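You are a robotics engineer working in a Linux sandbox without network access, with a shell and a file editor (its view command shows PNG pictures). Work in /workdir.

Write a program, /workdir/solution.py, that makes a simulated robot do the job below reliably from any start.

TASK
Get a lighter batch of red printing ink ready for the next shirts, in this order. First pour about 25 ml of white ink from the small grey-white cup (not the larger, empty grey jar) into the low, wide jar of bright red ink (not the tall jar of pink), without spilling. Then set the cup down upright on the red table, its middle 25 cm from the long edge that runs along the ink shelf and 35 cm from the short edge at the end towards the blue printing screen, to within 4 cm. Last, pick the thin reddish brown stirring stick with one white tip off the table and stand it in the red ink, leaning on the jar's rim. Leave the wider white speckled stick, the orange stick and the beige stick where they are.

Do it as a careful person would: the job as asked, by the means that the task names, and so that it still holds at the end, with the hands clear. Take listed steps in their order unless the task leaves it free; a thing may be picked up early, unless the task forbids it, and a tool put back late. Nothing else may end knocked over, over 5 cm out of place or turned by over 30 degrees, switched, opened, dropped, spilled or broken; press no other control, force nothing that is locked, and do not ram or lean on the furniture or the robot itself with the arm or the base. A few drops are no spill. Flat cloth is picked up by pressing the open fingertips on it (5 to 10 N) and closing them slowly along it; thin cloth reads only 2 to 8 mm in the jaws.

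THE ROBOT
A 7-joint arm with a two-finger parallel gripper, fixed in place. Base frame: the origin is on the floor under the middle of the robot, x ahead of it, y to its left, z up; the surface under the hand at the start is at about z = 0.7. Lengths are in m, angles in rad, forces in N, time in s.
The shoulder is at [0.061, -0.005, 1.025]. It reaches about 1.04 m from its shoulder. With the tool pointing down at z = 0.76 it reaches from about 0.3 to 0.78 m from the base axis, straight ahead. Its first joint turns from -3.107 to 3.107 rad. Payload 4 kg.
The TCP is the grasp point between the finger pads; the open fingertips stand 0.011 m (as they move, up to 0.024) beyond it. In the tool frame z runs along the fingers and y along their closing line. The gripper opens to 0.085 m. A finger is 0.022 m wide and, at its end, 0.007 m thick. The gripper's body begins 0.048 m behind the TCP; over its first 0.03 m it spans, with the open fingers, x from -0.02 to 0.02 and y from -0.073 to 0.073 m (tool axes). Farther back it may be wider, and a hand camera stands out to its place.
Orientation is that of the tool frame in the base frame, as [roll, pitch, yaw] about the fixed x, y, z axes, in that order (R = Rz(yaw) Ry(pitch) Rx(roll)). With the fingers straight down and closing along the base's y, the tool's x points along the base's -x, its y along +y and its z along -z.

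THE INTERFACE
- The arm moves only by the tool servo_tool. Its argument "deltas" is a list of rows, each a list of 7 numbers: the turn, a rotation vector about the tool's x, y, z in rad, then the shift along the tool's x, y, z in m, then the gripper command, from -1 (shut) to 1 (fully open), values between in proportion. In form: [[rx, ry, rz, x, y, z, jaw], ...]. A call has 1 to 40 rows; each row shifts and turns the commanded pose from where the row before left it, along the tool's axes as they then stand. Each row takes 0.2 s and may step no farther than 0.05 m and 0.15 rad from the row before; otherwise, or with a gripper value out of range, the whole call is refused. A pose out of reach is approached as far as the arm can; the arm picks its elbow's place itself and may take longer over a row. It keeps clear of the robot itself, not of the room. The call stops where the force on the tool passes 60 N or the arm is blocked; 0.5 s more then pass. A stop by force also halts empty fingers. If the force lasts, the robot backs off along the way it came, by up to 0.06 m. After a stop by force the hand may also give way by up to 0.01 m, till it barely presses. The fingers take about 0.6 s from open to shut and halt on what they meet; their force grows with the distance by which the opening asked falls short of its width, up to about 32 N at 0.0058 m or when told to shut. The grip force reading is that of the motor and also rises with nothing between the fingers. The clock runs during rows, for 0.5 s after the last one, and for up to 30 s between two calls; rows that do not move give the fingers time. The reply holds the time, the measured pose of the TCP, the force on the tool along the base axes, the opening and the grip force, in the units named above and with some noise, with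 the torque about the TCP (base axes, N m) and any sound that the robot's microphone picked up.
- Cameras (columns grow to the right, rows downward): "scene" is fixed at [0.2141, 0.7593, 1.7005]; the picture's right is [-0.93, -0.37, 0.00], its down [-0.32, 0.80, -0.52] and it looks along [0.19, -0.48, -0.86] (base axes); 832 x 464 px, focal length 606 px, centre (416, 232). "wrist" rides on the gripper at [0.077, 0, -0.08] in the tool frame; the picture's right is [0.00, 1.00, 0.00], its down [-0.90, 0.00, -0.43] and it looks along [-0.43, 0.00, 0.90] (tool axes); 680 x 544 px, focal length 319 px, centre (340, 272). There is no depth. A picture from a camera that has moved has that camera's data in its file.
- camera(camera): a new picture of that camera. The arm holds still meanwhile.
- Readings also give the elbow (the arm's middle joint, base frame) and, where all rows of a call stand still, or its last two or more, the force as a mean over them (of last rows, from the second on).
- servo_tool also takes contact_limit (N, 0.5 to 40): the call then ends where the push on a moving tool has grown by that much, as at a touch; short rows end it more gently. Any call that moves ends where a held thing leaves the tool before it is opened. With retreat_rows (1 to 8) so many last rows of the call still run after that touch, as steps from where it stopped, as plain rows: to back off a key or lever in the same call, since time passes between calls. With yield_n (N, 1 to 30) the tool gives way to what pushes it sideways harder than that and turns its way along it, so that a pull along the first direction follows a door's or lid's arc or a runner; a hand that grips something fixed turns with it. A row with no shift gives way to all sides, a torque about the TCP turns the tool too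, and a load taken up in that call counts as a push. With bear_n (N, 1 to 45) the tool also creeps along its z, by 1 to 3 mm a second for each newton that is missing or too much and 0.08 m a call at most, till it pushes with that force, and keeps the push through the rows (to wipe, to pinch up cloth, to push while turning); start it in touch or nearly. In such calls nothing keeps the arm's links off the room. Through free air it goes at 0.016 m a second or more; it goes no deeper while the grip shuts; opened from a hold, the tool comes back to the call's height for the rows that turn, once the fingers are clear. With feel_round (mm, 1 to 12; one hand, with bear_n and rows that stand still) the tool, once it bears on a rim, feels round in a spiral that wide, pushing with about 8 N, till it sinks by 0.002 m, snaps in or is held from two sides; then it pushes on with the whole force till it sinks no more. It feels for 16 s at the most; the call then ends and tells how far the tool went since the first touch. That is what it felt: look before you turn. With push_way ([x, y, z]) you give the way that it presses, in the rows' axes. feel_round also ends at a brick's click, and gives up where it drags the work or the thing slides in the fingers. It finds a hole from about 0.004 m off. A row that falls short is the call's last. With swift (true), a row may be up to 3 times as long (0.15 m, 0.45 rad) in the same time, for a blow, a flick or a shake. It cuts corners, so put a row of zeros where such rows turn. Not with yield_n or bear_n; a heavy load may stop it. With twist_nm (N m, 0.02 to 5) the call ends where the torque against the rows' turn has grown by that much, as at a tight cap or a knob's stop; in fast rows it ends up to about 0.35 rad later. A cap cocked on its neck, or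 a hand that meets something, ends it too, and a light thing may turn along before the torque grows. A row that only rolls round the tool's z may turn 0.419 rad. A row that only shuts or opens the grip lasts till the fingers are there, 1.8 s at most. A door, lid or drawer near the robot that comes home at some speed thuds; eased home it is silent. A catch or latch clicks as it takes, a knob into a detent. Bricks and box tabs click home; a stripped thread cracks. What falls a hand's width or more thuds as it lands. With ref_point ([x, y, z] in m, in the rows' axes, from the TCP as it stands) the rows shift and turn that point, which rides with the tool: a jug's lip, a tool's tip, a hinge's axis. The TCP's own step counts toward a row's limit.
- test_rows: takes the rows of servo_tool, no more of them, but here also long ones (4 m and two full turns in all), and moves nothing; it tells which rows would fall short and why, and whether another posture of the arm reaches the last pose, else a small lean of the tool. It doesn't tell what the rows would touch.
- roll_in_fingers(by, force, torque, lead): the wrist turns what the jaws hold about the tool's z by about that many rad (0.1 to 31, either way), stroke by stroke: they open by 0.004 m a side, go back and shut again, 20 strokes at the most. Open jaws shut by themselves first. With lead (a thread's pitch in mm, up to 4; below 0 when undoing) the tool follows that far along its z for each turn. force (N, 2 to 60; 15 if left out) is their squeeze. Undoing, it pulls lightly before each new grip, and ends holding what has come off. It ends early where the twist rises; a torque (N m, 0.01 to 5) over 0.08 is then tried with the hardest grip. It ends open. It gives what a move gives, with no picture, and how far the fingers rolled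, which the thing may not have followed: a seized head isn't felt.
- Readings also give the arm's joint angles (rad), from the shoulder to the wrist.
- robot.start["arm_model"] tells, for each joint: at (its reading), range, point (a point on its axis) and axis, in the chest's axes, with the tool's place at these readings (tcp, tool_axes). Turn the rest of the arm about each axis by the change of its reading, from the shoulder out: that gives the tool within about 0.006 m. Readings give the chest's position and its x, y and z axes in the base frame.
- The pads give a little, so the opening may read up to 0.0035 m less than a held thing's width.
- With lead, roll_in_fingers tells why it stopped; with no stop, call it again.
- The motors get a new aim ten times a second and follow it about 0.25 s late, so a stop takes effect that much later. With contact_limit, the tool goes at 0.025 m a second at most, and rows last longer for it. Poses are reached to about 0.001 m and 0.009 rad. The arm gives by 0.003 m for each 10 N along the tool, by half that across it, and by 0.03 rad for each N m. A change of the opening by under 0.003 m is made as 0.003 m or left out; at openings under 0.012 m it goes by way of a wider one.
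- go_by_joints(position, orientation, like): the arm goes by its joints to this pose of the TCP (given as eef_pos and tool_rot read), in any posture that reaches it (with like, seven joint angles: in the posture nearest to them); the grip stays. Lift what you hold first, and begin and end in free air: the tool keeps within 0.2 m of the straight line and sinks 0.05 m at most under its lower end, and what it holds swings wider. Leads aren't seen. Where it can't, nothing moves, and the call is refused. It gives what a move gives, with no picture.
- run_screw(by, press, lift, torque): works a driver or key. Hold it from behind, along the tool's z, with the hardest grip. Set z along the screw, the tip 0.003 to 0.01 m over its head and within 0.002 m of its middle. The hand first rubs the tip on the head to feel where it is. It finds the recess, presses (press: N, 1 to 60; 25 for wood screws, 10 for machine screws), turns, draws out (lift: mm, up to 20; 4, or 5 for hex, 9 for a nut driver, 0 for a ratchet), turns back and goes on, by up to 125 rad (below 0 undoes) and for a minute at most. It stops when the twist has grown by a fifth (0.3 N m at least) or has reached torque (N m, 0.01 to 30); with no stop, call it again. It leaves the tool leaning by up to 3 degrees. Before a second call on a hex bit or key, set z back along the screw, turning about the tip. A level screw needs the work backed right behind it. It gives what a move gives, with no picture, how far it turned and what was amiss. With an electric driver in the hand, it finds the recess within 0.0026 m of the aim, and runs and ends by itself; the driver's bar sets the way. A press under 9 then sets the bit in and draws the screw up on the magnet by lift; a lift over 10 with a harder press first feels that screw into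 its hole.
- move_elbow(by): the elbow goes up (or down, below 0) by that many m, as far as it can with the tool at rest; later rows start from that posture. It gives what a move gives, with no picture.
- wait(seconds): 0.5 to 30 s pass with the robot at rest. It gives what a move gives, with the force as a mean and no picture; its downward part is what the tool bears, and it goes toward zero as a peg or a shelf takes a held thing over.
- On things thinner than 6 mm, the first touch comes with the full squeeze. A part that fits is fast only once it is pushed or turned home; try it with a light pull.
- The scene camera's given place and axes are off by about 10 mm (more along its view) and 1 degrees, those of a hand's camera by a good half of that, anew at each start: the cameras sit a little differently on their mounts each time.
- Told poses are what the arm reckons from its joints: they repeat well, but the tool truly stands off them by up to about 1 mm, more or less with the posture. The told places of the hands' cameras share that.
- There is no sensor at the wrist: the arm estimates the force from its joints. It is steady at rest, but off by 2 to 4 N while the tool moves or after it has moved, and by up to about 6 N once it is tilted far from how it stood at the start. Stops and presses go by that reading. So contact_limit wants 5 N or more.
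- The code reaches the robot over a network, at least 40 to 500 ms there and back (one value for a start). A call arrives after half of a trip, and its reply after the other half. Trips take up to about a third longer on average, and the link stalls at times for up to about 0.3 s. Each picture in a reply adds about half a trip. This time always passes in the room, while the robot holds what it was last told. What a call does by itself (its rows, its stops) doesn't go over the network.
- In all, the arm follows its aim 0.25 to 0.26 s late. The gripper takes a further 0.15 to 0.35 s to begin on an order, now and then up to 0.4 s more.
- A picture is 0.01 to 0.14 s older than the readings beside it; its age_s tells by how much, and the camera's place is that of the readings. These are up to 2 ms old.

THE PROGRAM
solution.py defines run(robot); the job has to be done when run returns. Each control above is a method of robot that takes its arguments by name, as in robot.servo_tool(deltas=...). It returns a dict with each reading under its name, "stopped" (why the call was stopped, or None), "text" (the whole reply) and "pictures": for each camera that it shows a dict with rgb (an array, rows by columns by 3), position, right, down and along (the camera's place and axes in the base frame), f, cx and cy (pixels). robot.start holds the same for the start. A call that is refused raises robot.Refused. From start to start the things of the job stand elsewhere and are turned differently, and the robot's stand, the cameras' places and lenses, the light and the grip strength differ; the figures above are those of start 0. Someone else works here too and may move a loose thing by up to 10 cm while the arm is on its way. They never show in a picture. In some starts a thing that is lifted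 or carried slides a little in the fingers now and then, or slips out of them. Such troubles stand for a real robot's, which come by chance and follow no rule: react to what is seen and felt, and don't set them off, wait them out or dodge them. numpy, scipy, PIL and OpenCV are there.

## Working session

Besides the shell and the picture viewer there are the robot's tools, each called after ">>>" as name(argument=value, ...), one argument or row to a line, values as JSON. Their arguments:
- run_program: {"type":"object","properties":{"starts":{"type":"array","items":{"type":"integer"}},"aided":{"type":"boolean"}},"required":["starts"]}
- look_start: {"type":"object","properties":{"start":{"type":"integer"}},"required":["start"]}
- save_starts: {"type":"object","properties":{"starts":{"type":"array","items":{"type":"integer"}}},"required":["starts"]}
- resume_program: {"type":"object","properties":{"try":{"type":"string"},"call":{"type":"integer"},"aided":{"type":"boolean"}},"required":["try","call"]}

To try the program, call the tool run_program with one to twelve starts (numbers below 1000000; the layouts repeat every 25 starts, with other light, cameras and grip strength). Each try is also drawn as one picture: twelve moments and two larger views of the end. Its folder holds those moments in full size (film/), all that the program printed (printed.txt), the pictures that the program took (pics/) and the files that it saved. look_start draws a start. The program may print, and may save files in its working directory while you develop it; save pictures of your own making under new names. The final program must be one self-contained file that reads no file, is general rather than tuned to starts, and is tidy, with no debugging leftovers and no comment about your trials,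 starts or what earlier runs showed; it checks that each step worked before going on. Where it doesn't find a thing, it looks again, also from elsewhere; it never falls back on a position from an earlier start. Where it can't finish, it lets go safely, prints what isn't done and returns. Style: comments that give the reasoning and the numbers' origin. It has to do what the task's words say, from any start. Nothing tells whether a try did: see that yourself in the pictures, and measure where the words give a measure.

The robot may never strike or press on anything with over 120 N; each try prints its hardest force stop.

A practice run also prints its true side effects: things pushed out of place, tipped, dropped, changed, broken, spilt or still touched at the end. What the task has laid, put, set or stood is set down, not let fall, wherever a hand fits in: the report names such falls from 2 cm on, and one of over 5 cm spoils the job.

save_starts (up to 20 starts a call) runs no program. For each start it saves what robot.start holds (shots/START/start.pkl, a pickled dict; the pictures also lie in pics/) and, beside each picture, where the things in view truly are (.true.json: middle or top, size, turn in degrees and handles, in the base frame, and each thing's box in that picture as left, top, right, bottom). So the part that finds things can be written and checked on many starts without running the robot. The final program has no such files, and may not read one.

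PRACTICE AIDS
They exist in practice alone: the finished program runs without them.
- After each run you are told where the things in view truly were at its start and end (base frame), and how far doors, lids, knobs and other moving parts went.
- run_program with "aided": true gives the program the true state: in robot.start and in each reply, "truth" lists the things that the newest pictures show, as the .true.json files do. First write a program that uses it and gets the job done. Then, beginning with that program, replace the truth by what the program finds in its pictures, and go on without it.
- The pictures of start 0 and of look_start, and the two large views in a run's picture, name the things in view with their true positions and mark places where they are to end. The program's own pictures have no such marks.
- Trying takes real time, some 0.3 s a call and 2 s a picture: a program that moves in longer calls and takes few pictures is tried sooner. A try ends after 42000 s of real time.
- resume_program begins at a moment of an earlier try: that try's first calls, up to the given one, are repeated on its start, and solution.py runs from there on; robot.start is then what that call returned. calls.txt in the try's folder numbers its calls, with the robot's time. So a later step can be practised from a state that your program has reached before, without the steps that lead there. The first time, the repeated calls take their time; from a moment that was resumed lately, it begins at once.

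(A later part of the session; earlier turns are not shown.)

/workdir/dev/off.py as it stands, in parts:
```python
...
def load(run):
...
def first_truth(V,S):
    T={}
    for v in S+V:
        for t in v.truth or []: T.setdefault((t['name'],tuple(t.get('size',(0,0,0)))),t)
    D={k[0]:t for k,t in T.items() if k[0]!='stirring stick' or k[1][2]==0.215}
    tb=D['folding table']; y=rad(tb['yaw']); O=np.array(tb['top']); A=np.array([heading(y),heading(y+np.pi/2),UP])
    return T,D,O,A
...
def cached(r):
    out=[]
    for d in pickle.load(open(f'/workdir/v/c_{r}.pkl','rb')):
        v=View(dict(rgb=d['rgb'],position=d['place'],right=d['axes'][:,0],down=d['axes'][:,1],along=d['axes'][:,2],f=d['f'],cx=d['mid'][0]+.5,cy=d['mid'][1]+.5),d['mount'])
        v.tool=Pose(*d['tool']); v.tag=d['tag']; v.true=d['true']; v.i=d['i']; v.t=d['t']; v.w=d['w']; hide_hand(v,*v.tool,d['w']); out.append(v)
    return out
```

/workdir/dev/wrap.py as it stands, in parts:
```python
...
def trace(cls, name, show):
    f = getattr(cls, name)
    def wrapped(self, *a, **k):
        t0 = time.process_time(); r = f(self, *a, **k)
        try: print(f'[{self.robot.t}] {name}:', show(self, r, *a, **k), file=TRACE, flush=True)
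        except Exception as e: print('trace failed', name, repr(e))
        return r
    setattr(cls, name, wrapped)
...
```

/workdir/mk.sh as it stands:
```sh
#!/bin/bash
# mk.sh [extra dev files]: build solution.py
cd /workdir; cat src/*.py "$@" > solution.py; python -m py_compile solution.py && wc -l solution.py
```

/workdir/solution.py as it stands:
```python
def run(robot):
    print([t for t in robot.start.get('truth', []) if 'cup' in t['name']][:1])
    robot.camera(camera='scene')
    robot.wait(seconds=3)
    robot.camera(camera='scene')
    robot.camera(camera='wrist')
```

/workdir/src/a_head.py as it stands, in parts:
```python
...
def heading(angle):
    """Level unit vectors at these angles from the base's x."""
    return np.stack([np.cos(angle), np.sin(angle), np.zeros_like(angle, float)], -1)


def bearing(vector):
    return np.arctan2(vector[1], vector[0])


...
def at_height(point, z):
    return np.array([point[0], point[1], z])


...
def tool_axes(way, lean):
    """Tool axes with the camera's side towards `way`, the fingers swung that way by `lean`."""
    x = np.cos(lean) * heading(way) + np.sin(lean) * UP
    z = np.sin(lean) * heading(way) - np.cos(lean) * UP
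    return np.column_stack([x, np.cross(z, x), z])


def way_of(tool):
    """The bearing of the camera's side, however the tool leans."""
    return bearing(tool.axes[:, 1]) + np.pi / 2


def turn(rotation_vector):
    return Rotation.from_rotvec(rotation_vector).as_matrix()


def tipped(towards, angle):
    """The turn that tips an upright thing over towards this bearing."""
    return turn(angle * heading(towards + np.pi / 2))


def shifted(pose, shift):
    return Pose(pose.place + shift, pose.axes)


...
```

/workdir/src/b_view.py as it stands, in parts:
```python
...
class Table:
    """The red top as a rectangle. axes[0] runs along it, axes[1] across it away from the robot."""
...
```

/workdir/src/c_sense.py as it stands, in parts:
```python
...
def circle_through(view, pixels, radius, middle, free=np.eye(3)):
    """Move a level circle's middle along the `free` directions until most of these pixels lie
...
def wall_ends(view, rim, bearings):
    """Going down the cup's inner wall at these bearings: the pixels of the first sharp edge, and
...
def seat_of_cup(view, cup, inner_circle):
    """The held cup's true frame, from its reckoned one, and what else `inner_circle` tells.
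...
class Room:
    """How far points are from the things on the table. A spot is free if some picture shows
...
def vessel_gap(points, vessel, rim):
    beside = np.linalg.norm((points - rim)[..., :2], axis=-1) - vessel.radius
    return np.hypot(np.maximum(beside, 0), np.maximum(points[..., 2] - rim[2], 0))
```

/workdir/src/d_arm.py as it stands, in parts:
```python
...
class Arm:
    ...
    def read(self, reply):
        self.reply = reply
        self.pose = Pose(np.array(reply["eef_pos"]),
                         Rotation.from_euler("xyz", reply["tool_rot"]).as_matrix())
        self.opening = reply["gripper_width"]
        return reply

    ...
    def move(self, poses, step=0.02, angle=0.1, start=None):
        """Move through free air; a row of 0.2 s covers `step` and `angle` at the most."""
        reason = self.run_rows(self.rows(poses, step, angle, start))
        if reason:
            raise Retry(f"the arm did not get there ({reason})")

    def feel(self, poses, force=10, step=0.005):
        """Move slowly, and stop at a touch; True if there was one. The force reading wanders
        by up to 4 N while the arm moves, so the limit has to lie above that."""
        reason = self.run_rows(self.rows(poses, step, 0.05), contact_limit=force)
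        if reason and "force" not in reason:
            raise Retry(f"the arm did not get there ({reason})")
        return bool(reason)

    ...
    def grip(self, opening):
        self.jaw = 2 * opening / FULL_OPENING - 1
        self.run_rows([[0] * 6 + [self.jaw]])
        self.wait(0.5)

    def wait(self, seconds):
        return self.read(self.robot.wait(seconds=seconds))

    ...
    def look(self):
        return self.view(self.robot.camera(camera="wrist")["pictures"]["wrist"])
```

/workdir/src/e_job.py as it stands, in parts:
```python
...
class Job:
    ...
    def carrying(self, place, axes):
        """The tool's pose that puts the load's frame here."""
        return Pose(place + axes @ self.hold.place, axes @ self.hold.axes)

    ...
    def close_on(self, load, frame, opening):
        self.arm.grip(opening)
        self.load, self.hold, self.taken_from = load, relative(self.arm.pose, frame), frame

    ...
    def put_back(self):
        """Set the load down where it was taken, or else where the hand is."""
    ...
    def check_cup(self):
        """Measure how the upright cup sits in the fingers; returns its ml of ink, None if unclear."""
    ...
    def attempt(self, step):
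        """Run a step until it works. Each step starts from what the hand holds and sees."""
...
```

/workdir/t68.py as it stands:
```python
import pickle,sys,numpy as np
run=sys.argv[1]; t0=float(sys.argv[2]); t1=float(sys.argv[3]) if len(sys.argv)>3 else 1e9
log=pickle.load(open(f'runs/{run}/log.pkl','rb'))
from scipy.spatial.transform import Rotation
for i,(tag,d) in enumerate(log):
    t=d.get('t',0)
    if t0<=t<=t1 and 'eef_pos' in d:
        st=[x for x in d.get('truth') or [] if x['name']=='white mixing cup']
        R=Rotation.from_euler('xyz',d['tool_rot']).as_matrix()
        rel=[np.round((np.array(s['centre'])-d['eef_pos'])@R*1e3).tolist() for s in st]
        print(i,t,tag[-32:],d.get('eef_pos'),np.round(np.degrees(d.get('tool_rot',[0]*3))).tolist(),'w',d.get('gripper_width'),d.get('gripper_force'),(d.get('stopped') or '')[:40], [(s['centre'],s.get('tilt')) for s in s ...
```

View /workdir/v/m.png

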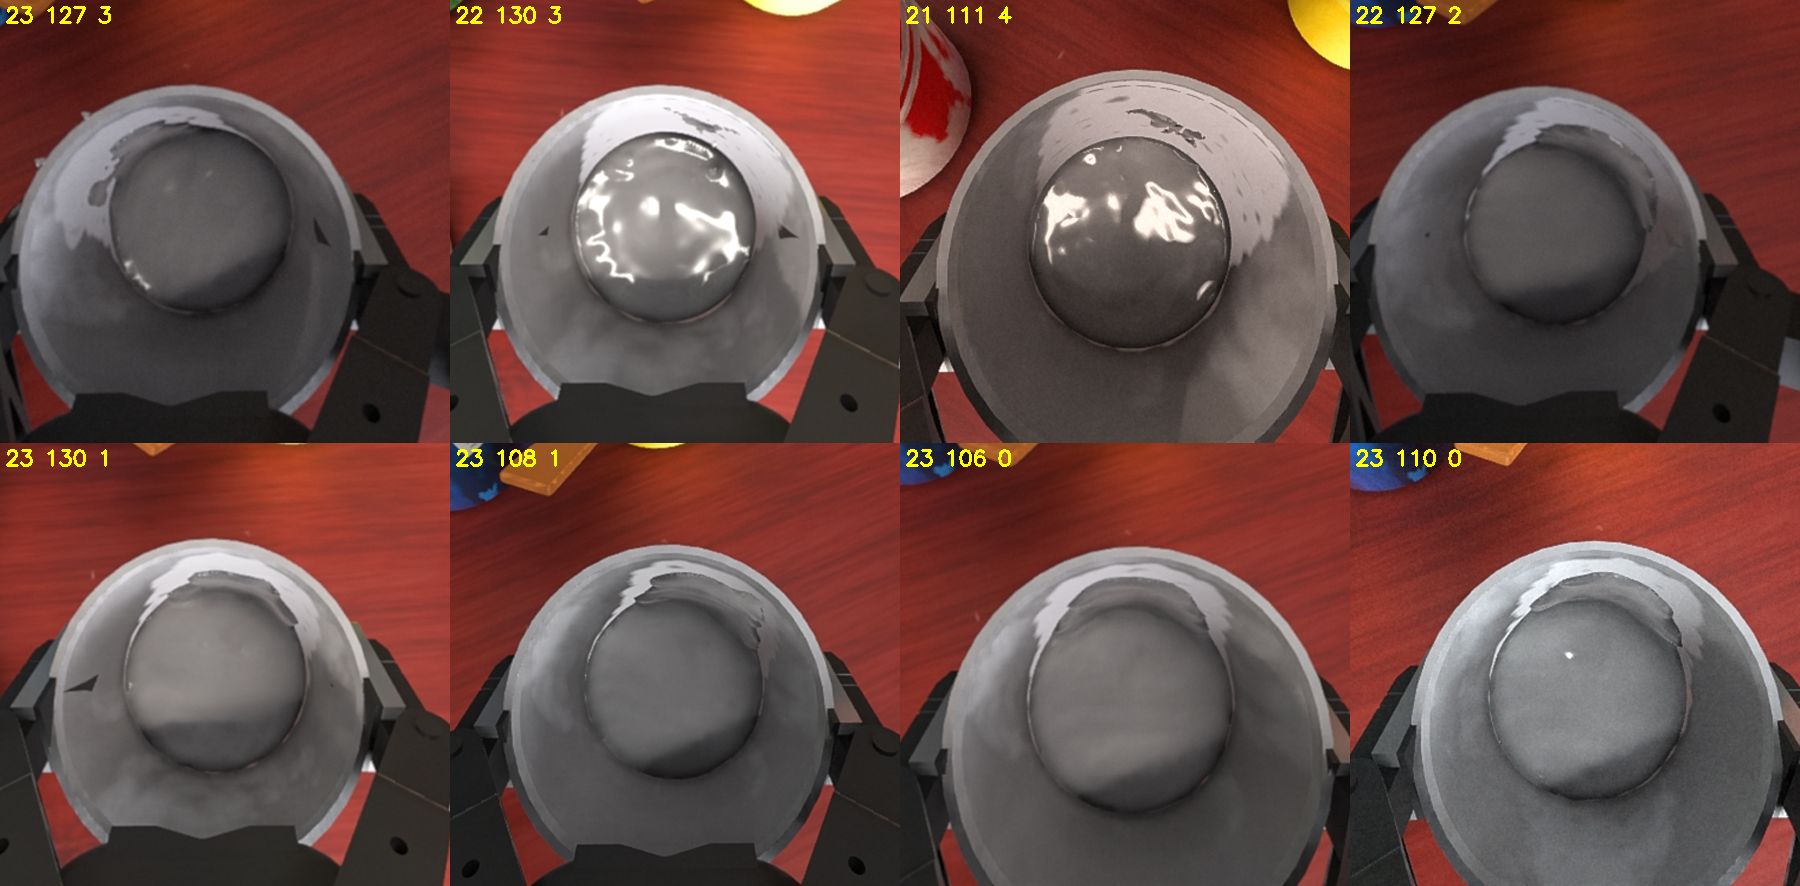

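```bash
cd /workdir && cat > t75.py <<'EOF'
exec(open('dev/off.py').read())
import re
rows=[]
for f in sorted(glob.glob('runs/02[123]_*/log.pkl')):
    run=f.split('/')[1]
    V,S,m=load(run)
    vs=[v for v in V if 'set_cup_down/check_cup' in v.tag]
    if not vs: continue
    tr=open(f'runs/{run}/trace.txt').read()
    mo=re.findall(r"calibrate: \('mount', (\[.*?\]), (\[.*?\])",tr)[-1]
    m[:3]=np.array(eval(mo[0]))/1e3; m[3:]=rad(eval(mo[1]))
    side=eval(re.findall(r"\('pour', (\[.*?\])",tr)[-1])[1]
    out=[]
    for v in vs:
        T={t['name']:t for t in v.truth}
        out.append(dict(rgb=v.rgb.astype(np.uint8),place=v.told_place,axes=v.told_axes,f=v.focal,mid=v.middle,mount=m.copy(),tool=tuple(v.tool),tag=v.tag,true=T['white mixing cup'],i=side,t=v.read['t'],w=v.read['gripper_width']))
    pickle.dump(out,open(f'v/c_down_{run}.pkl','wb'))
EOF
python t75.py; cat > t76.py <<'EOF'
exec(open('dev/off.py').read())
for f in sorted(glob.glob('v/c_down_*.pkl')):
    run=f[4:-4]; out=[]
    for v in cached(run):
        way=way_of(v.tool); cup=Pose(v.tool.place+0.021*UP,turn(way*UP))
        res=[]
        for half in (90,110,180):
            def lev(view,rim,up):
                pixels,_=wall_ends(view,rim,rad(v.i+180+np.arange(-half,half,1.0)))
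                middle,fit=circle_through(view,pixels,CUP_BORE,rim-0.06*UP)
                return middle,fit
            c,fit=seat_of_cup(v,cup,lev)
            res.append(None if c is None else (round(float(np.degrees(np.arcsin(c.axes[:,2]@heading(way)))),1),round(float(fit),2)))
        out.append((v.true['tilt'],res))
    print(run[5:],v.i,out)
EOF
python t76.py
```

```text
021_start100 -20 [(0, [(-2.3, 0.38), (-2.8, 0.25), (-7.6, 0.24)]), (0, [(-3.5, 0.39), (-4.3, 0.28), (-7.1, 0.28)])]
021_start101 -20 [(0, [(-1.9, 0.72), (-2.0, 0.63), (-8.9, 0.19)]), (0, [(-1.6, 0.74), (-1.8, 0.68), (-8.8, 0.17)])]
021_start102 -40 [(0, [(-1.3, 0.63), (-2.5, 0.47), (-5.8, 0.3)]), (0, [(-1.3, 0.55), (-1.6, 0.56), (-6.8, 0.24)])]
021_start104 -40 [(1, [(-2.5, 0.5), (-2.2, 0.49), (-9.1, 0.19)]), (1, [(-1.7, 0.33), (-1.8, 0.4), (-3.9, 0.16)])]
021_start105 -20 [(0, [(-1.7, 0.73), (-2.1, 0.62), (-7.0, 0.32)]), (0, [(-2.0, 0.62), (-2.3, 0.57), (-7.1, 0.38)])]
021_start106 0 [(0, [(-2.3, 0.51), (-2.4, 0.49), (-7.3, 0.21)]), (0, [(-2.2, 0.5), (-1.9, 0.42), (-7.2, 0.2)])]
021_start108 -20 [(0, [(-0.3, 0.68), (-0.7, 0.66), (0.0, 0.59)]), (0, [(0.3, 0.73), (0.2, 0.69), (0.1, 0.6)])]
021_start109 -20 [(0, [(-2.1, 0.59), (-2.2, 0.57), (-9.6, 0.31)]), (0, [(-2.1, 0.64), (-2.3, 0.63), (-9.5, 0.35)])]
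021_start111 -20 [(4, [(3.6, 0.39), (3.0, 0.45), (4.0, 0.35)]), (4, [(3.0, 0.67), (3.1, 0.6), (4.0, 0.39)])]
021_start53 0 [(0, [(-3.4, 0.31), (-3.5, 0.35), (-6.6, 0.22)]), (0, [(-3.5, 0.37), (-4.5, 0.35), (-6.6, 0.26)])]
022_start107 -20 [(0, [(-3.1, 0.52), (-3.0, 0.51), (-8.6, 0.29)]), (0, [(-2.6, 0.51), (-2.7, 0.48), (-7.7, 0.19)])]
022_start110 -20 [(1, [(-4.0, 0.46), (-4.0, 0.4), (-9.8, 0.27)]), (0, [(-5.8, 0.36), (-7.0, 0.31), None])]
022_start111 -20 [(0, [(-1.4, 0.47), (-5.6, 0.28), (-9.4, 0.19)]), (0, [(-2.7, 0.51), (-2.3, 0.4), (-9.4, 0.22)])]
022_start125 -20 [(0, [(-3.2, 0.51), (-3.5, 0.55), (-5.4, 0.26)]), (0, [(-2.0, 0.58), (-2.7, 0.49), (-10.5, 0.19)])]
022_start126 0 [(0, [(-0.1, 0.44), (-0.4, 0.4), (-9.1, 0.2)]), (0, [(-3.0, 0.43), (-3.5, 0.38), (-9.4, 0.28)])]
022_start127 -40 [(1, [(-1.4, 0.68), (-2.2, 0.61), (-5.4, 0.27)]), (2, [(-3.6, 0.51), (-4.6, 0.47), (-6.6, 0.35)])]
022_start128 20 [(0, [(-2.6, 0.68), (-3.0, 0.62), (-6.2, 0.28)]), (0, [(-2.0, 0.59), (-2.4, 0.54), (-6.2, 0.28)])]
022_start129 -40 [(0, [(-0.9, 0.54), (-3.1, 0.51), (-4.9, 0.3)]), (0, [(-1.4, 0.51), (-1.8, 0.41), (-4.5, 0.28)])]
022_start130 -20 [(3, [(-3.0, 0.43), (-3.4, 0.4), (-2.1, 0.42)]), (3, [(-1.1, 0.34), (-4.0, 0.31), (-2.3, 0.38)])]
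022_start131 0 [(1, [(-3.0, 0.58), (-3.1, 0.51), (-9.4, 0.19)]), (1, [(-2.6, 0.67), (-2.7, 0.63), (-9.1, 0.23)])]
022_start133 -20 [(0, [(-4.4, 0.58), (-4.4, 0.51), (-10.1, 0.29)]), (0, [(-2.3, 0.59), (-2.3, 0.5), (-2.3, 0.34)])]
022_start134 -20 [(0, [(-0.1, 0.46), (-1.7, 0.38), (-4.0, 0.25)]), (0, [(2.0, 0.43), (0.7, 0.4), (-0.5, 0.26)])]
023_start106 0 [(0, [(-1.8, 0.53), (-2.0, 0.59), (-2.5, 0.39)]), (0, [(-1.8, 0.58), (-2.0, 0.6), (-2.5, 0.41)])]
023_start107 -20 [(0, [(-1.4, 0.62), (-2.2, 0.55), (-2.4, 0.34)]), (0, [(-1.4, 0.64), (-1.7, 0.58), (-2.2, 0.39)])]
023_start108 -20 [(1, [(-2.6, 0.71), (-2.8, 0.68), (-2.8, 0.46)]), (1, [(-2.6, 0.7), (-2.7, 0.73), (-2.7, 0.5)])]
023_start110 -20 [(0, [(-2.1, 0.55), (-2.3, 0.55), (-7.8, 0.21)]), (0, [(-4.5, 0.42), (-2.6, 0.42), (-6.9, 0.19)])]
023_start111 -20 [(0, [(-1.0, 0.54), (-1.2, 0.55), (-3.5, 0.32)]), (0, [(-1.2, 0.56), (-1.5, 0.55), (-3.6, 0.33)])]
023_start127 40 [(3, [(-6.7, 0.38), (-4.5, 0.31), (-7.2, 0.24)]), (3, [(-6.4, 0.41), (-4.4, 0.34), (-6.9, 0.23)])]
023_start130 -20 [(1, [(-2.7, 0.49), (-2.6, 0.58), (-3.9, 0.27)]), (1, [(-2.8, 0.49), (-2.8, 0.58), (-5.7, 0.27)])]
023_start131 0 [(1, [(-2.7, 0.71), (-2.6, 0.68), (-5.6, 0.24)]), (0, [(-2.5, 0.77), (-2.5, 0.75), (-5.9, 0.21)])]
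023_start132 -20 [(0, [(-2.3, 0.61), (-2.1, 0.63), (-7.0, 0.28)]), (0, [(-2.4, 0.61), (-2.4, 0.68), (-7.4, 0.33)])]
023_start135 -20 [(0, [(-1.5, 0.61), (-1.9, 0.63), (-2.1, 0.39)]), (0, [(-1.8, 0.63), (-1.9, 0.61), (-2.2, 0.41)])]
023_start137 -20 [(0, [(-1.9, 0.53), (-1.9, 0.5), (-8.2, 0.26)]), (0, [(-2.0, 0.61), (-2.1, 0.61), (-9.0, 0.19)])]
```

```bash
cd /workdir && python t68.py 023_start127 95 131 | cut -c1-220; cat > dev/x_tilt.py <<'EOF'

def _run(robot):
    job = Job(robot); arm = job.arm
    for step in (job.survey, job.take_cup): job.attempt(step)
    home = job.taken_from
    way = bearing(home.axes[:, 0])
    print('fill', job.fill)
    for i, tilt in enumerate(TILTS):
        base = at_height(home.place, TABLE_Z + CUP.height)
        flat = job.carrying(base, turn(way * UP))
        arm.move([shifted(flat, 0.05 * UP)], step=0.015)
        if STIR:
            arm.move([Pose(flat.place + 0.05 * UP, tipped(way, rad(25)) @ flat.axes)]); 
        lean = Pose(flat.place, tipped(way, rad(tilt)) @ flat.axes)
        arm.move([shifted(lean, 0.02 * UP)], step=0.015)
        arm.look()
        arm.feel([shifted(lean, 0.01 * UP), shifted(lean, -0.012 * UP)], 6, 0.003)
        arm.grip(FULL_OPENING); arm.wait(4)
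        arm.move([flat]); 
        job.close_on(CUP, Pose(base, turn(way * UP)), 0)
        ml = job.check_cup()
        robot.camera(camera='scene')
        print(i, tilt, ml and round(float(ml), 1), end='; ')
    job.put_back()
EOF
cat > dev/y_a.py <<'EOF'
TILTS = [-3, -3, -2.5, -3.5, -3, 3, 3, -3, -3, -3]
STIR = True
EOF
./mk.sh dev/wrap.py dev/x_tilt.py dev/y_a.py
```

```text
46 96.2 pour/drain/tip/move [0.634, 0.3933, 0.8489] [134.0, 29.0, 89.0] w 0.0778 26.5  [([0.647, 0.372, 0.846], 81)] [[-17.0, -0.0, 19.0]]
48 97.9 pour/drain/tip/move [0.6338, 0.3929, 0.8493] [133.0, 30.0, 89.0] w 0.0778 26.2  [([0.648, 0.372, 0.846], 79)] [[-16.0, 0.0, 20.0]]
50 99.5 pour/drain/tip/move [0.6332, 0.3941, 0.8491] [132.0, 32.0, 85.0] w 0.0778 26.3  [([0.647, 0.372, 0.847], 81)] [[-17.0, 1.0, 20.0]]
51 105.2 attempt/pour/drain/wait [0.6333, 0.394, 0.8488] [132.0, 32.0, 85.0] w 0.0778 25.9  [([0.647, 0.372, 0.846], 81)] [[-16.0, 0.0, 20.0]]
53 107.7 pour/drain/tip/move [0.642, 0.3795, 0.8842] [166.0, -20.0, 89.0] w 0.0778 26.9  [([0.648, 0.371, 0.86], 18)] [[-16.0, 1.0, 21.0]]
54 123.3 attempt/pour/drain/wait [0.643, 0.3785, 0.8835] [166.0, -20.0, 89.0] w 0.0778 26.3  [([0.649, 0.37, 0.859], 18)] [[-16.0, 1.0, 21.0]]
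55 124.5 attempt/pour/tip/move [0.6402, 0.3833, 0.8743] [-179.0, -36.0, 83.0] w 0.0778 26.5  [([0.641, 0.382, 0.848], 3)] [[-16.0, 1.0, 21.0]]
56 128.0 attempt/set_cup_down/travel/move [0.7583, 0.3019, 0.8825] [180.0, -36.0, 22.0] w 0.0778 26.3  [([0.758, 0.301, 0.856], 3)] [[-16.0, 1.0, 21.0]]
58 130.1 n_code/attempt/set_cup_down/move [0.7599, 0.2993, 0.7923] [-180.0, -36.0, 21.0] w 0.0778 26.3  [([0.759, 0.299, 0.766], 3)] [[-16.0, 0.0, 21.0]]
1504 solution.py
```

>>> run_program(
  starts=[127,130],
  aided=true,
)

```text
start 127: the program ran to its end; ended at 183 s after 103 calls; force stops 0; side effects: white cup is still touched; picture: runs/026_start127/film.png
truly, at the start (base frame, m): white mixing cup middle [0.414, 0.419, 0.747], turned 52.0 degrees; red ink jar middle [0.624, 0.405, 0.743], turned -70.0 degrees; folding table top [0.58, 0.297, 0.7], turned -45.0 degrees; stirring stick middle [0.652, 0.073, 0.702], turned -45.0 degrees; sponge middle [0.274, 0.394, 0.718]; paper sheet middle [0.292, 0.394, 0.7], its own corners [[0.202, 0.314, 0.7], [0.352, 0.29, 0.7], [0.381, 0.474, 0.7], [0.231, 0.498, 0.7]], 100% lying open
truly, at the end (base frame, m): white mixing cup middle [0.416, 0.421, 0.747], turned 50.0 degrees; red ink jar middle [0.624, 0.405, 0.743], turned -70.0 degrees; folding table top [0.58, 0.297, 0.7], turned -45.0 degrees; stirring stick middle [0.652, 0.073, 0.702], turned -45.0 degrees; paper sheet middle [0.292, 0.394, 0.7], its own corners [[0.202, 0.314, 0.7], [0.352, 0.29, 0.7], [0.381, 0.474, 0.7], [0.231, 0.498, 0.7]], 100% lying open; sponge middle [0.274, 0.394, 0.718]; empty grey jar middle [0.444, 0.678, 0.766], turned -45.0 degrees; open mixing tub middle [0.187, 0.576, 0.748], turned -45.0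 degrees; pink jar middle [0.646, 0.584, 0.778], turned -45.0 degrees; green jar middle [0.742, 0.526, 0.78], turned -45.0 degrees; stirring stick middle [0.743, 0.542, 0.811], turned 179.0 degrees; blue jar middle [0.843, 0.483, 0.778], turned -45.0 degrees
fill 113.07212508501863
0 -3 None; 1 -3 134.3; 2 -2.5 None; 3 -3.5 None; Traceback (most recent call last):
  File "solution.py", line 1470, in run
    try: _run(rec)
         ~~~~^^^^^
  File "solution.py", line 1499, in _run
    ml = job.check_cup()
  File "solution.py", line 1424, in wrapped
    t0 = time.process_time(); r = f(self, *a, **k)
                                  ~^^^^^^^^^^^^^^^
  File "solution.py", line 1138, in check_cup
    raise Retry("the cup is not in the fingers")
<run_path>.Retry: the cup is not in the fingers
end at 182.5 calls 102 low elbow 1.2069

start 130: the program ran to its end; ended at 167 s after 79 calls; force stops 0; side effects: none; picture: runs/026_start130/film.png
truly, at the start (base frame, m): white mixing cup middle [0.268, 0.329, 0.747], turned -146.0 degrees; red ink jar middle [0.447, 0.422, 0.743], turned 35.0 degrees; folding table top [0.403, 0.333, 0.7], turned -45.0 degrees; stirring stick middle [0.475, 0.108, 0.702], turned -45.0 degrees; sponge middle [0.097, 0.429, 0.718]; paper sheet middle [0.115, 0.429, 0.7], its own corners [[0.026, 0.349, 0.7], [0.176, 0.326, 0.7], [0.205, 0.509, 0.7], [0.055, 0.533, 0.7]], 100% lying open; open mixing tub middle [0.01, 0.612, 0.748], turned -45.0 degrees; flat stick middle [-0.074, 0.588, 0.702], turned 46.0 degrees; empty grey jar middle [0.267, 0.713, 0.766], turned -45.0 degrees
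truly, at the end (base frame, m): white mixing cup middle [0.26, 0.326, 0.747], turned -142.0 degrees; red ink jar middle [0.447, 0.422, 0.743], turned 35.0 degrees; folding table top [0.403, 0.333, 0.7], turned -45.0 degrees; stirring stick middle [0.475, 0.108, 0.702], turned -45.0 degrees; paper sheet middle [0.115, 0.429, 0.7], its own corners [[0.026, 0.349, 0.7], [0.176, 0.326, 0.7], [0.205, 0.509, 0.7], [0.055, 0.533, 0.7]], 100% lying open; sponge middle [0.097, 0.429, 0.718]; pink jar middle [0.469, 0.62, 0.778], turned -45.0 degrees; green jar middle [0.565, 0.562, 0.78], turned -45.0 degrees; empty grey jar middle [0.267, 0.713, 0.766], turned -45.0 degrees; stirring stick middle [0.566, 0.577, 0.811], turned 179.0 degrees; open mixing tub middle [0.01, 0.612, 0.748], turned -45.0 degrees; flat stick middle [-0.074, 0.588, 0.702], turned 46.0 degrees; blue jar middle [0.667, 0.519, 0.778], turned -45.0 degrees
fill 138.84822782707607
0 -3 None; 1 -3 None; 2 -2.5 None; Traceback (most recent call last):
  File "solution.py", line 1470, in run
    try: _run(rec)
         ~~~~^^^^^
  File "solution.py", line 1489, in _run
    arm.move([shifted(flat, 0.05 * UP)], step=0.015)
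    ~~~~~~~~^^^^^^^^^^^^^^^^^^^^^^^^^^^^^^^^^^^^^^^^
  File "solution.py", line 740, in move
    raise Retry(f"the arm did not get there ({reason})")
<run_path>.Retry: the arm did not get there (stopped in row 4: the held thing left the tool; the commanded pose is now the measured one)
end at 166.4 calls 79 low elbow 1.1959
```

```bash
cd /workdir && python t68.py 026_start127 90 190 | grep -v 'wait' | cut -c1-200 | tail -22;  python t68.py 026_start130 145 190 | cut -c1-200 | tail -8
```

```text
61 123.7 _run_code/_run/close_on/grip [0.414, 0.4198, 0.77] [180.0, -40.0, 36.0] w 0.0778 26.8  [([0.415, 0.42, 0.747], 0)] [[-14.0, 0.0, 18.0]]
65 126.9 dule_as_main/_run_code/_run/move [0.4132, 0.4187, 0.819] [180.0, -38.0, 35.0] w 0.0778 26.6  [([0.414, 0.419, 0.796], 2)] [[-14.0, 0.0, 19.0]]
66 129.3 dule_as_main/_run_code/_run/move [0.4131, 0.4189, 0.8177] [180.0, -13.0, 35.0] w 0.0778 27.0  [([0.406, 0.413, 0.795], 25)] [[-14.0, 1.0, 20.0]]
67 131.8 dule_as_main/_run_code/_run/move [0.4132, 0.4189, 0.7888] [180.0, -41.0, 36.0] w 0.0778 26.7  [([0.415, 0.42, 0.763], 2)] [[-15.0, 0.0, 21.0]]
69 134.1 dule_as_main/_run_code/_run/feel [0.4133, 0.419, 0.7741] [180.0, -41.0, 36.0] w 0.0778 26.2 stopped in row 8: the force on the tool  [([0.415, 0.42, 0.749], 3)] [[-15.0, 0.0, 20.0]]
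70 135.2 dule_as_main/_run_code/_run/grip [0.4133, 0.4189, 0.7742] [180.0, -41.0, 36.0] w 0.0853 0.0  [([0.416, 0.421, 0.747], 0)] [[-15.0, -0.0, 23.0]]
73 141.7 dule_as_main/_run_code/_run/move [0.412, 0.4191, 0.7685] [180.0, -39.0, 35.0] w 0.0853 0.1  [([0.416, 0.421, 0.747], 0)] [[-10.0, 1.0, 20.0]]
74 143.3 _run_code/_run/close_on/grip [0.412, 0.4193, 0.7681] [180.0, -38.0, 35.0] w 0.0778 27.0  [([0.416, 0.422, 0.747], 0)] [[-9.0, 0.0, 20.0]]
78 146.3 dule_as_main/_run_code/_run/move [0.411, 0.4163, 0.8175] [180.0, -38.0, 35.0] w 0.0778 27.3  [([0.415, 0.419, 0.797], 0)] [[-9.0, -0.0, 19.0]]
79 148.6 dule_as_main/_run_code/_run/move [0.4106, 0.4164, 0.8159] [180.0, -13.0, 35.0] w 0.0778 26.9  [([0.408, 0.414, 0.796], 25)] [[-8.0, 0.0, 19.0]]
80 151.4 dule_as_main/_run_code/_run/move [0.4099, 0.4173, 0.7872] [180.0, -41.0, 36.0] w 0.077 26.5  [([0.415, 0.42, 0.761], 3)] [[-13.0, 1.0, 23.0]]
82 153.5 dule_as_main/_run_code/_run/feel [0.4111, 0.4173, 0.7752] [180.0, -42.0, 35.0] w 0.077 27.2 stopped in row 7: the force on the tool  [([0.416, 0.42, 0.749], 3)] [[-13.0, 0.0, 23.0]]
83 154.4 dule_as_main/_run_code/_run/grip [0.4111, 0.4173, 0.7753] [180.0, -42.0, 35.0] w 0.0853 0.1  [([0.419, 0.422, 0.747], 0)] [[-12.0, 1.0, 27.0]]
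86 160.9 dule_as_main/_run_code/_run/move [0.41, 0.4164, 0.7667] [180.0, -39.0, 35.0] w 0.0853 0.0  [([0.419, 0.422, 0.747], 0)] [[-4.0, 0.0, 22.0]]
87 162.5 _run_code/_run/close_on/grip [0.4104, 0.4167, 0.7669] [179.0, -38.0, 35.0] w 0.0778 26.7  [([0.419, 0.422, 0.747], 0)] [[-4.0, 0.0, 22.0]]
91 165.5 dule_as_main/_run_code/_run/move [0.4064, 0.4135, 0.815] [179.0, -38.0, 35.0] w 0.0778 26.7  [([0.415, 0.419, 0.795], 0)] [[-4.0, 0.0, 22.0]]
92 168.0 dule_as_main/_run_code/_run/move [0.4061, 0.4142, 0.816] [180.0, -13.0, 36.0] w 0.0778 27.1  [([0.408, 0.415, 0.795], 25)] [[-3.0, 0.0, 21.0]]
93 170.5 dule_as_main/_run_code/_run/move [0.406, 0.414, 0.7852] [179.0, -41.0, 36.0] w 0.077 26.2  [([0.416, 0.42, 0.761], 2)] [[-7.0, 1.0, 26.0]]
95 172.6 dule_as_main/_run_code/_run/feel [0.4072, 0.4142, 0.7725] [180.0, -41.0, 35.0] w 0.077 26.6 stopped in row 7: the force on the tool  [([0.417, 0.42, 0.748], 1)] [[-8.0, 1.0, 26.0]]
96 173.8 dule_as_main/_run_code/_run/grip [0.4068, 0.4142, 0.7727] [180.0, -41.0, 35.0] w 0.0853 0.1  [([0.417, 0.42, 0.747], 0)] [[-8.0, 1.0, 27.0]]
99 180.2 dule_as_main/_run_code/_run/move [0.406, 0.4136, 0.7657] [179.0, -38.0, 35.0] w 0.0853 0.1  [([0.417, 0.42, 0.747], 0)] [[-2.0, 1.0, 23.0]]
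100 181.4 _run_code/_run/close_on/grip [0.4059, 0.4138, 0.7657] [179.0, -38.0, 35.0] w 0.077 27.1  [([0.416, 0.421, 0.747], 0)] [[-2.0, -0.0, 22.0]]
69 152.0 dule_as_main/_run_code/_run/feel [0.2673, 0.3288, 0.7733] [179.0, -43.0, 1.0] w 0.0795 32.3 stopped in row 9: the force on the tool  [([0.269, 0.329, 0.748], 0)] [[-16.0, -0.0, 20.0]]
70 153.3 dule_as_main/_run_code/_run/grip [0.2673, 0.3277, 0.7738] [-180.0, -43.0, 0.0] w 0.0851 0.0  [([0.269, 0.329, 0.747], 0)] [[-17.0, -1.0, 21.0]]
71 154.6 _run_code/_run/grip/wait [0.2672, 0.3276, 0.7736] [-180.0, -43.0, 0.0] w 0.0851 0.0  [([0.269, 0.329, 0.747], 0)] [[-17.0, -1.0, 21.0]]
72 159.3 dule_as_main/_run_code/_run/wait [0.2672, 0.3276, 0.7736] [-180.0, -43.0, 0.0] w 0.0851 0.1  [([0.269, 0.329, 0.747], 0)] [[-17.0, -1.0, 21.0]]
73 160.3 dule_as_main/_run_code/_run/move [0.2672, 0.3293, 0.7711] [180.0, -41.0, 1.0] w 0.0851 0.0  [([0.269, 0.329, 0.747], 0)] [[-14.0, 0.0, 19.0]]
74 162.3 _run_code/_run/close_on/grip [0.2673, 0.3288, 0.7712] [179.0, -41.0, 1.0] w 0.08 32.9  [([0.269, 0.329, 0.747], 0)] [[-15.0, -0.0, 19.0]]
75 163.6 _run/close_on/grip/wait [0.2672, 0.3288, 0.7712] [180.0, -41.0, 1.0] w 0.08 32.6  [([0.269, 0.329, 0.747], 0)] [[-15.0, -0.0, 19.0]]
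78 166.4 dule_as_main/_run_code/_run/move [0.2665, 0.3283, 0.8196] [179.0, -41.0, 1.0] w 0.0688 2.3 stopped in row 4: the held thing left th [([0.26, 0.326, 0.747], 0)] [[-53.0, 2.0, 50.0]]
```

```bash
cd /workdir && cat > t77.py <<'EOF'
import sys, pickle, glob, numpy as np
hold=[];empty=[]
for f in sorted(glob.glob('runs/02[1236]_*/log.pkl')):
    log=pickle.load(open(f,'rb'))
    w=[(d['gripper_width'],d['gripper_force'],tag.split('/')[-3:]) for tag,d in log if 'gripper_width' in d]
    small=sorted({(a,round(b)) for a,b,_ in w if a<0.007})
    st=[(a,b) for a,b,t in w if 0.007<=a<0.014]; cu=[(a,b) for a,b,t in w if a>0.07 and b>3]
    print(f.split('/')[1], small[:4], 'stick',st and (min(st)[0],max(st)[0],min(b for a,b in st)), 'cup',cu and (min(cu)[0],max(cu)[0],min(b for a,b in cu)))
EOF
python t77.py; tail -22 runs/023_start137/trace.txt | cut -c1-160 | head -12
```

```text
021_start100 [] stick (0.0106, 0.0106, 31.2) cup (0.0794, 0.0794, 30.9)
021_start101 [] stick (0.0107, 0.0107, 41.4) cup (0.0793, 0.0793, 40.9)
021_start102 [(0.0, 34)] stick (0.0109, 0.0112, 41.4) cup (0.0777, 0.0777, 40.9)
021_start104 [(0.0, 31)] stick (0.0107, 0.0107, 38.6) cup (0.0771, 0.0792, 32.1)
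021_start105 [] stick (0.0107, 0.0107, 36.5) cup (0.08, 0.08, 36.2)
021_start106 [] stick (0.0106, 0.0106, 39.2) cup (0.0783, 0.0783, 39.0)
021_start107 [(0.0, 33)] stick [] cup (0.0772, 0.0797, 37.8)
021_start108 [] stick (0.0109, 0.0109, 21.4) cup (0.0774, 0.0787, 18.6)
021_start109 [] stick (0.0107, 0.0111, 22.6) cup (0.0783, 0.0783, 21.9)
021_start110 [] stick [] cup (0.0771, 0.0802, 35.4)
021_start111 [] stick (0.0107, 0.0107, 37.4) cup (0.0796, 0.0796, 35.5)
021_start53 [] stick (0.0109, 0.0112, 27.3) cup (0.0784, 0.0788, 27.1)
022_start107 [(0.0, 33)] stick (0.0108, 0.0111, 40.1) cup (0.0775, 0.0799, 34.7)
022_start110 [(0.0, 32)] stick (0.0106, 0.0106, 39.1) cup (0.0802, 0.0802, 38.0)
022_start111 [] stick (0.0107, 0.0107, 37.5) cup (0.0796, 0.0796, 36.7)
022_start125 [] stick (0.0108, 0.0112, 26.5) cup (0.0796, 0.0796, 26.3)
022_start126 [] stick (0.0109, 0.0109, 38.7) cup (0.08, 0.08, 38.3)
022_start127 [(0.0, 22)] stick (0.0108, 0.0112, 26.3) cup (0.077, 0.0778, 26.0)
022_start128 [] stick (0.0108, 0.0108, 36.3) cup (0.0784, 0.0784, 36.1)
022_start129 [] stick (0.0107, 0.0113, 30.3) cup (0.0792, 0.0792, 30.1)
022_start130 [(0.0, 26)] stick (0.0109, 0.0112, 32.3) cup (0.0776, 0.08, 29.3)
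022_start131 [(0.0, 19)] stick (0.0108, 0.0108, 23.2) cup (0.0772, 0.0783, 21.1)
022_start133 [] stick (0.0108, 0.0108, 43.6) cup (0.0788, 0.0788, 42.7)
022_start134 [(0.0, 18)] stick (0.0108, 0.0112, 21.3) cup (0.0788, 0.0792, 21.2)
023_start106 [] stick (0.0106, 0.0106, 39.2) cup (0.0783, 0.0783, 39.0)
023_start107 [] stick (0.0108, 0.0108, 40.6) cup (0.0799, 0.0799, 40.3)
023_start108 [] stick (0.0109, 0.0109, 21.5) cup (0.0781, 0.0794, 18.9)
023_start110 [] stick (0.0106, 0.0106, 39.4) cup (0.0787, 0.0802, 35.0)
023_start111 [] stick (0.0107, 0.0107, 37.4) cup (0.0796, 0.0796, 36.6)
023_start127 [] stick (0.0108, 0.0108, 26.1) cup (0.0778, 0.0778, 25.9)
023_start130 [] stick (0.0109, 0.0112, 32.4) cup (0.0776, 0.08, 26.3)
023_start131 [(0.0, 19), (0.0, 20)] stick (0.0108, 0.0108, 23.3) cup (0.0783, 0.0783, 23.3)
023_start132 [] stick (0.0107, 0.0112, 24.4) cup (0.078, 0.078, 24.2)
023_start134 [(0.0, 18)] stick (0.0108, 0.0112, 21.1) cup (0.077, 0.0792, 17.6)
023_start135 [] stick (0.0108, 0.0108, 27.4) cup (0.0801, 0.0801, 27.0)
023_start137 [(0.0, 32), (0.0, 33)] stick (0.0109, 0.0109, 40.6) cup (0.0781, 0.0781, 39.7)
026_start127 [] stick [] cup (0.077, 0.0778, 26.1)
026_start130 [] stick [] cup (0.0795, 0.08, 32.2)
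[156.2] see: ('cup', 1.4, [0.2, -0.9, 0.0])
[156.2] stick_leans: False
[156.2] search_stick: ([0.5, -0.8, -2.0], 45.1, -45.0)
[158.9] search_stick: ([-0.6, -2.2, -2.0], 45.0, -45.0)
[158.9] choose: ('take the stick', [], 'az', 18, 'room', 151.0, 'stretch', 0.0)
[169.8] stop in attempt/stand_stick/take_stick/feel: stopped in row 8: the force on the tool changed by as much a [0.4376, 0.1385, 0.7234]
[175.8] choose: ('stand the stick in the jar', [-45, 0], 'az', 50, 'room', 29.1, 'stretch', 0.0)
[179.9] stop in attempt/stand_stick/travel/move: stopped in row 15: the held thing left the tool; the command [0.4533, 0.3706, 0.8691]
[190.9] stick_leans: False
[194.2] search_stick: ([-1.3, -2.4, -2.0], -10.9, -101.0)
[200.4] stick_leans: False
[202.1] search_stick: ([-0.8, -1.5, -2.0], -10.7, -101.0)
```

```bash
cd /workdir && cat > t78.py <<'EOF'
exec(open('dev/off.py').read())
import re
def hand(opening):
    h=opening/2
    return np.array([(x, side*y, z, r) for side in (-1,1) for x,y,z,r in ((0,h+0.004,0,0.013),(0,h+0.006,-0.018,0.014),(0,0.033+h/2,-0.04,0.02),(0,0.04+h/4,-0.065,0.025),(0.058,0.028,-0.16,0.03))]
    + [(0, 0, -0.08, 0.036), (0, 0, -0.115, 0.042), (0.08, 0, -0.09, 0.033), (0.055, 0, -0.125, 0.03)] + [(0, 0, z, 0.05) for z in (-0.16, -0.21, -0.26, -0.31)])
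rng=np.random.default_rng(0)
for run in sys.argv[1:]:
    V,S,m=load(run)
    tr=open(f'runs/{run}/trace.txt').read()
    mo=re.findall(r"calibrate: \('mount', (\[.*?\]), (\[.*?\])",tr)[-1]
    m[:3]=np.array(eval(mo[0]))/1e3; m[3:]=rad(eval(mo[1]))
    T,D,O,A=first_truth(V,S)
    n=[i for i,v in enumerate(V) if 'take_cup' in v.tag or 'pour' in v.tag][0]
    views=V[:n-1]; table=Table(views)
    jar=at_height(D['red ink jar']['centre'],0.785); cup0=at_height(D['white mixing cup']['centre'],0.794)
    room=Room(table,views,[(jar,JAR.radius),(cup0,CUP.radius)])
    cup=at_height(O+0.12*A[0]+0.14*A[1],0.794); st=np.array(D['stirring stick']['centre'])
    def gap(P,r): return min((room.gap(P)-r).min(),(vessel_gap(P,JAR,jar)-r).min(),(vessel_gap(P,CUP,cup)-r).min())
    def ok(tip,way,grip,lean,rev,H):
        ax=tool_axes(way+np.pi*rev,lean); p=at_height(tip-grip*heading(way),0.723)
        P=np.array([p+dz*UP+H[:,:3]@ax.T for dz in (0,0.02,0.05,0.1)])
        return gap(P,H[:,3])>0
    res=[]
    while len(res)<300:
        s=rng.uniform(0.1,1); c=at_height(st+s*(jar-st)+rng.normal(0,0.05,3),0.702); way=rng.uniform(0,2*np.pi)
        P=c+np.linspace(-.107,.107,12)[:,None]*heading(way)
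        if gap(P,0.006)<0: continue
        tip=c+0.1075*heading(way); H=hand(0.025)
        a0=ok(tip,way,0.16,0,0,HAND); a1=ok(tip,way,0.16,0,0,H)
        a2=any(ok(tip,way,g,l,0,H) for g in (0.15,0.16,0.175,0.19) for l in rad([0,15,30]))
        a3=a2 or any(ok(tip,way,g,l,0,H) for g in (0.15,0.16,0.175,0.19) for l in rad([-15]))
        a4=any(ok(tip,way,g,0,r,H) for g in np.arange(0.02,0.2,0.02) for r in (0,1))
        a5=a4 or any(ok(tip,way,g,rad(25),r,H) for g in np.arange(0.02,0.2,0.02) for r in (0,1))
        res.append((a0,a1,a2,a3,a4,a5))
    print(run,np.mean(res,0).round(2))
    if run=='023_start137':
        way=rad(-11); tip=np.array([0.505,0.337,0.702])+0.1075*heading(way)
        print([(g,l,r) for g in np.round(np.arange(0.02,0.2,0.02),2).tolist() for l in (0,15,30) for r in (0,1) if ok(tip,way,g,rad(l),r,hand(0.025))])
EOF
python t78.py 023_start137 023_start127 023_start106
```

```text
023_start137 [0.84 0.85 0.93 0.94 0.99 1.  ]
[(0.06, 30, 0), (0.08, 15, 0), (0.08, 30, 0), (0.1, 0, 0), (0.1, 0, 1), (0.1, 15, 0), (0.12, 0, 0), (0.12, 0, 1), (0.12, 15, 1), (0.12, 30, 1), (0.14, 30, 1)]
023_start127 [0.84 0.87 0.94 0.94 0.99 0.99]
023_start106 [0.81 0.82 0.92 0.93 0.98 1.  ]
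```

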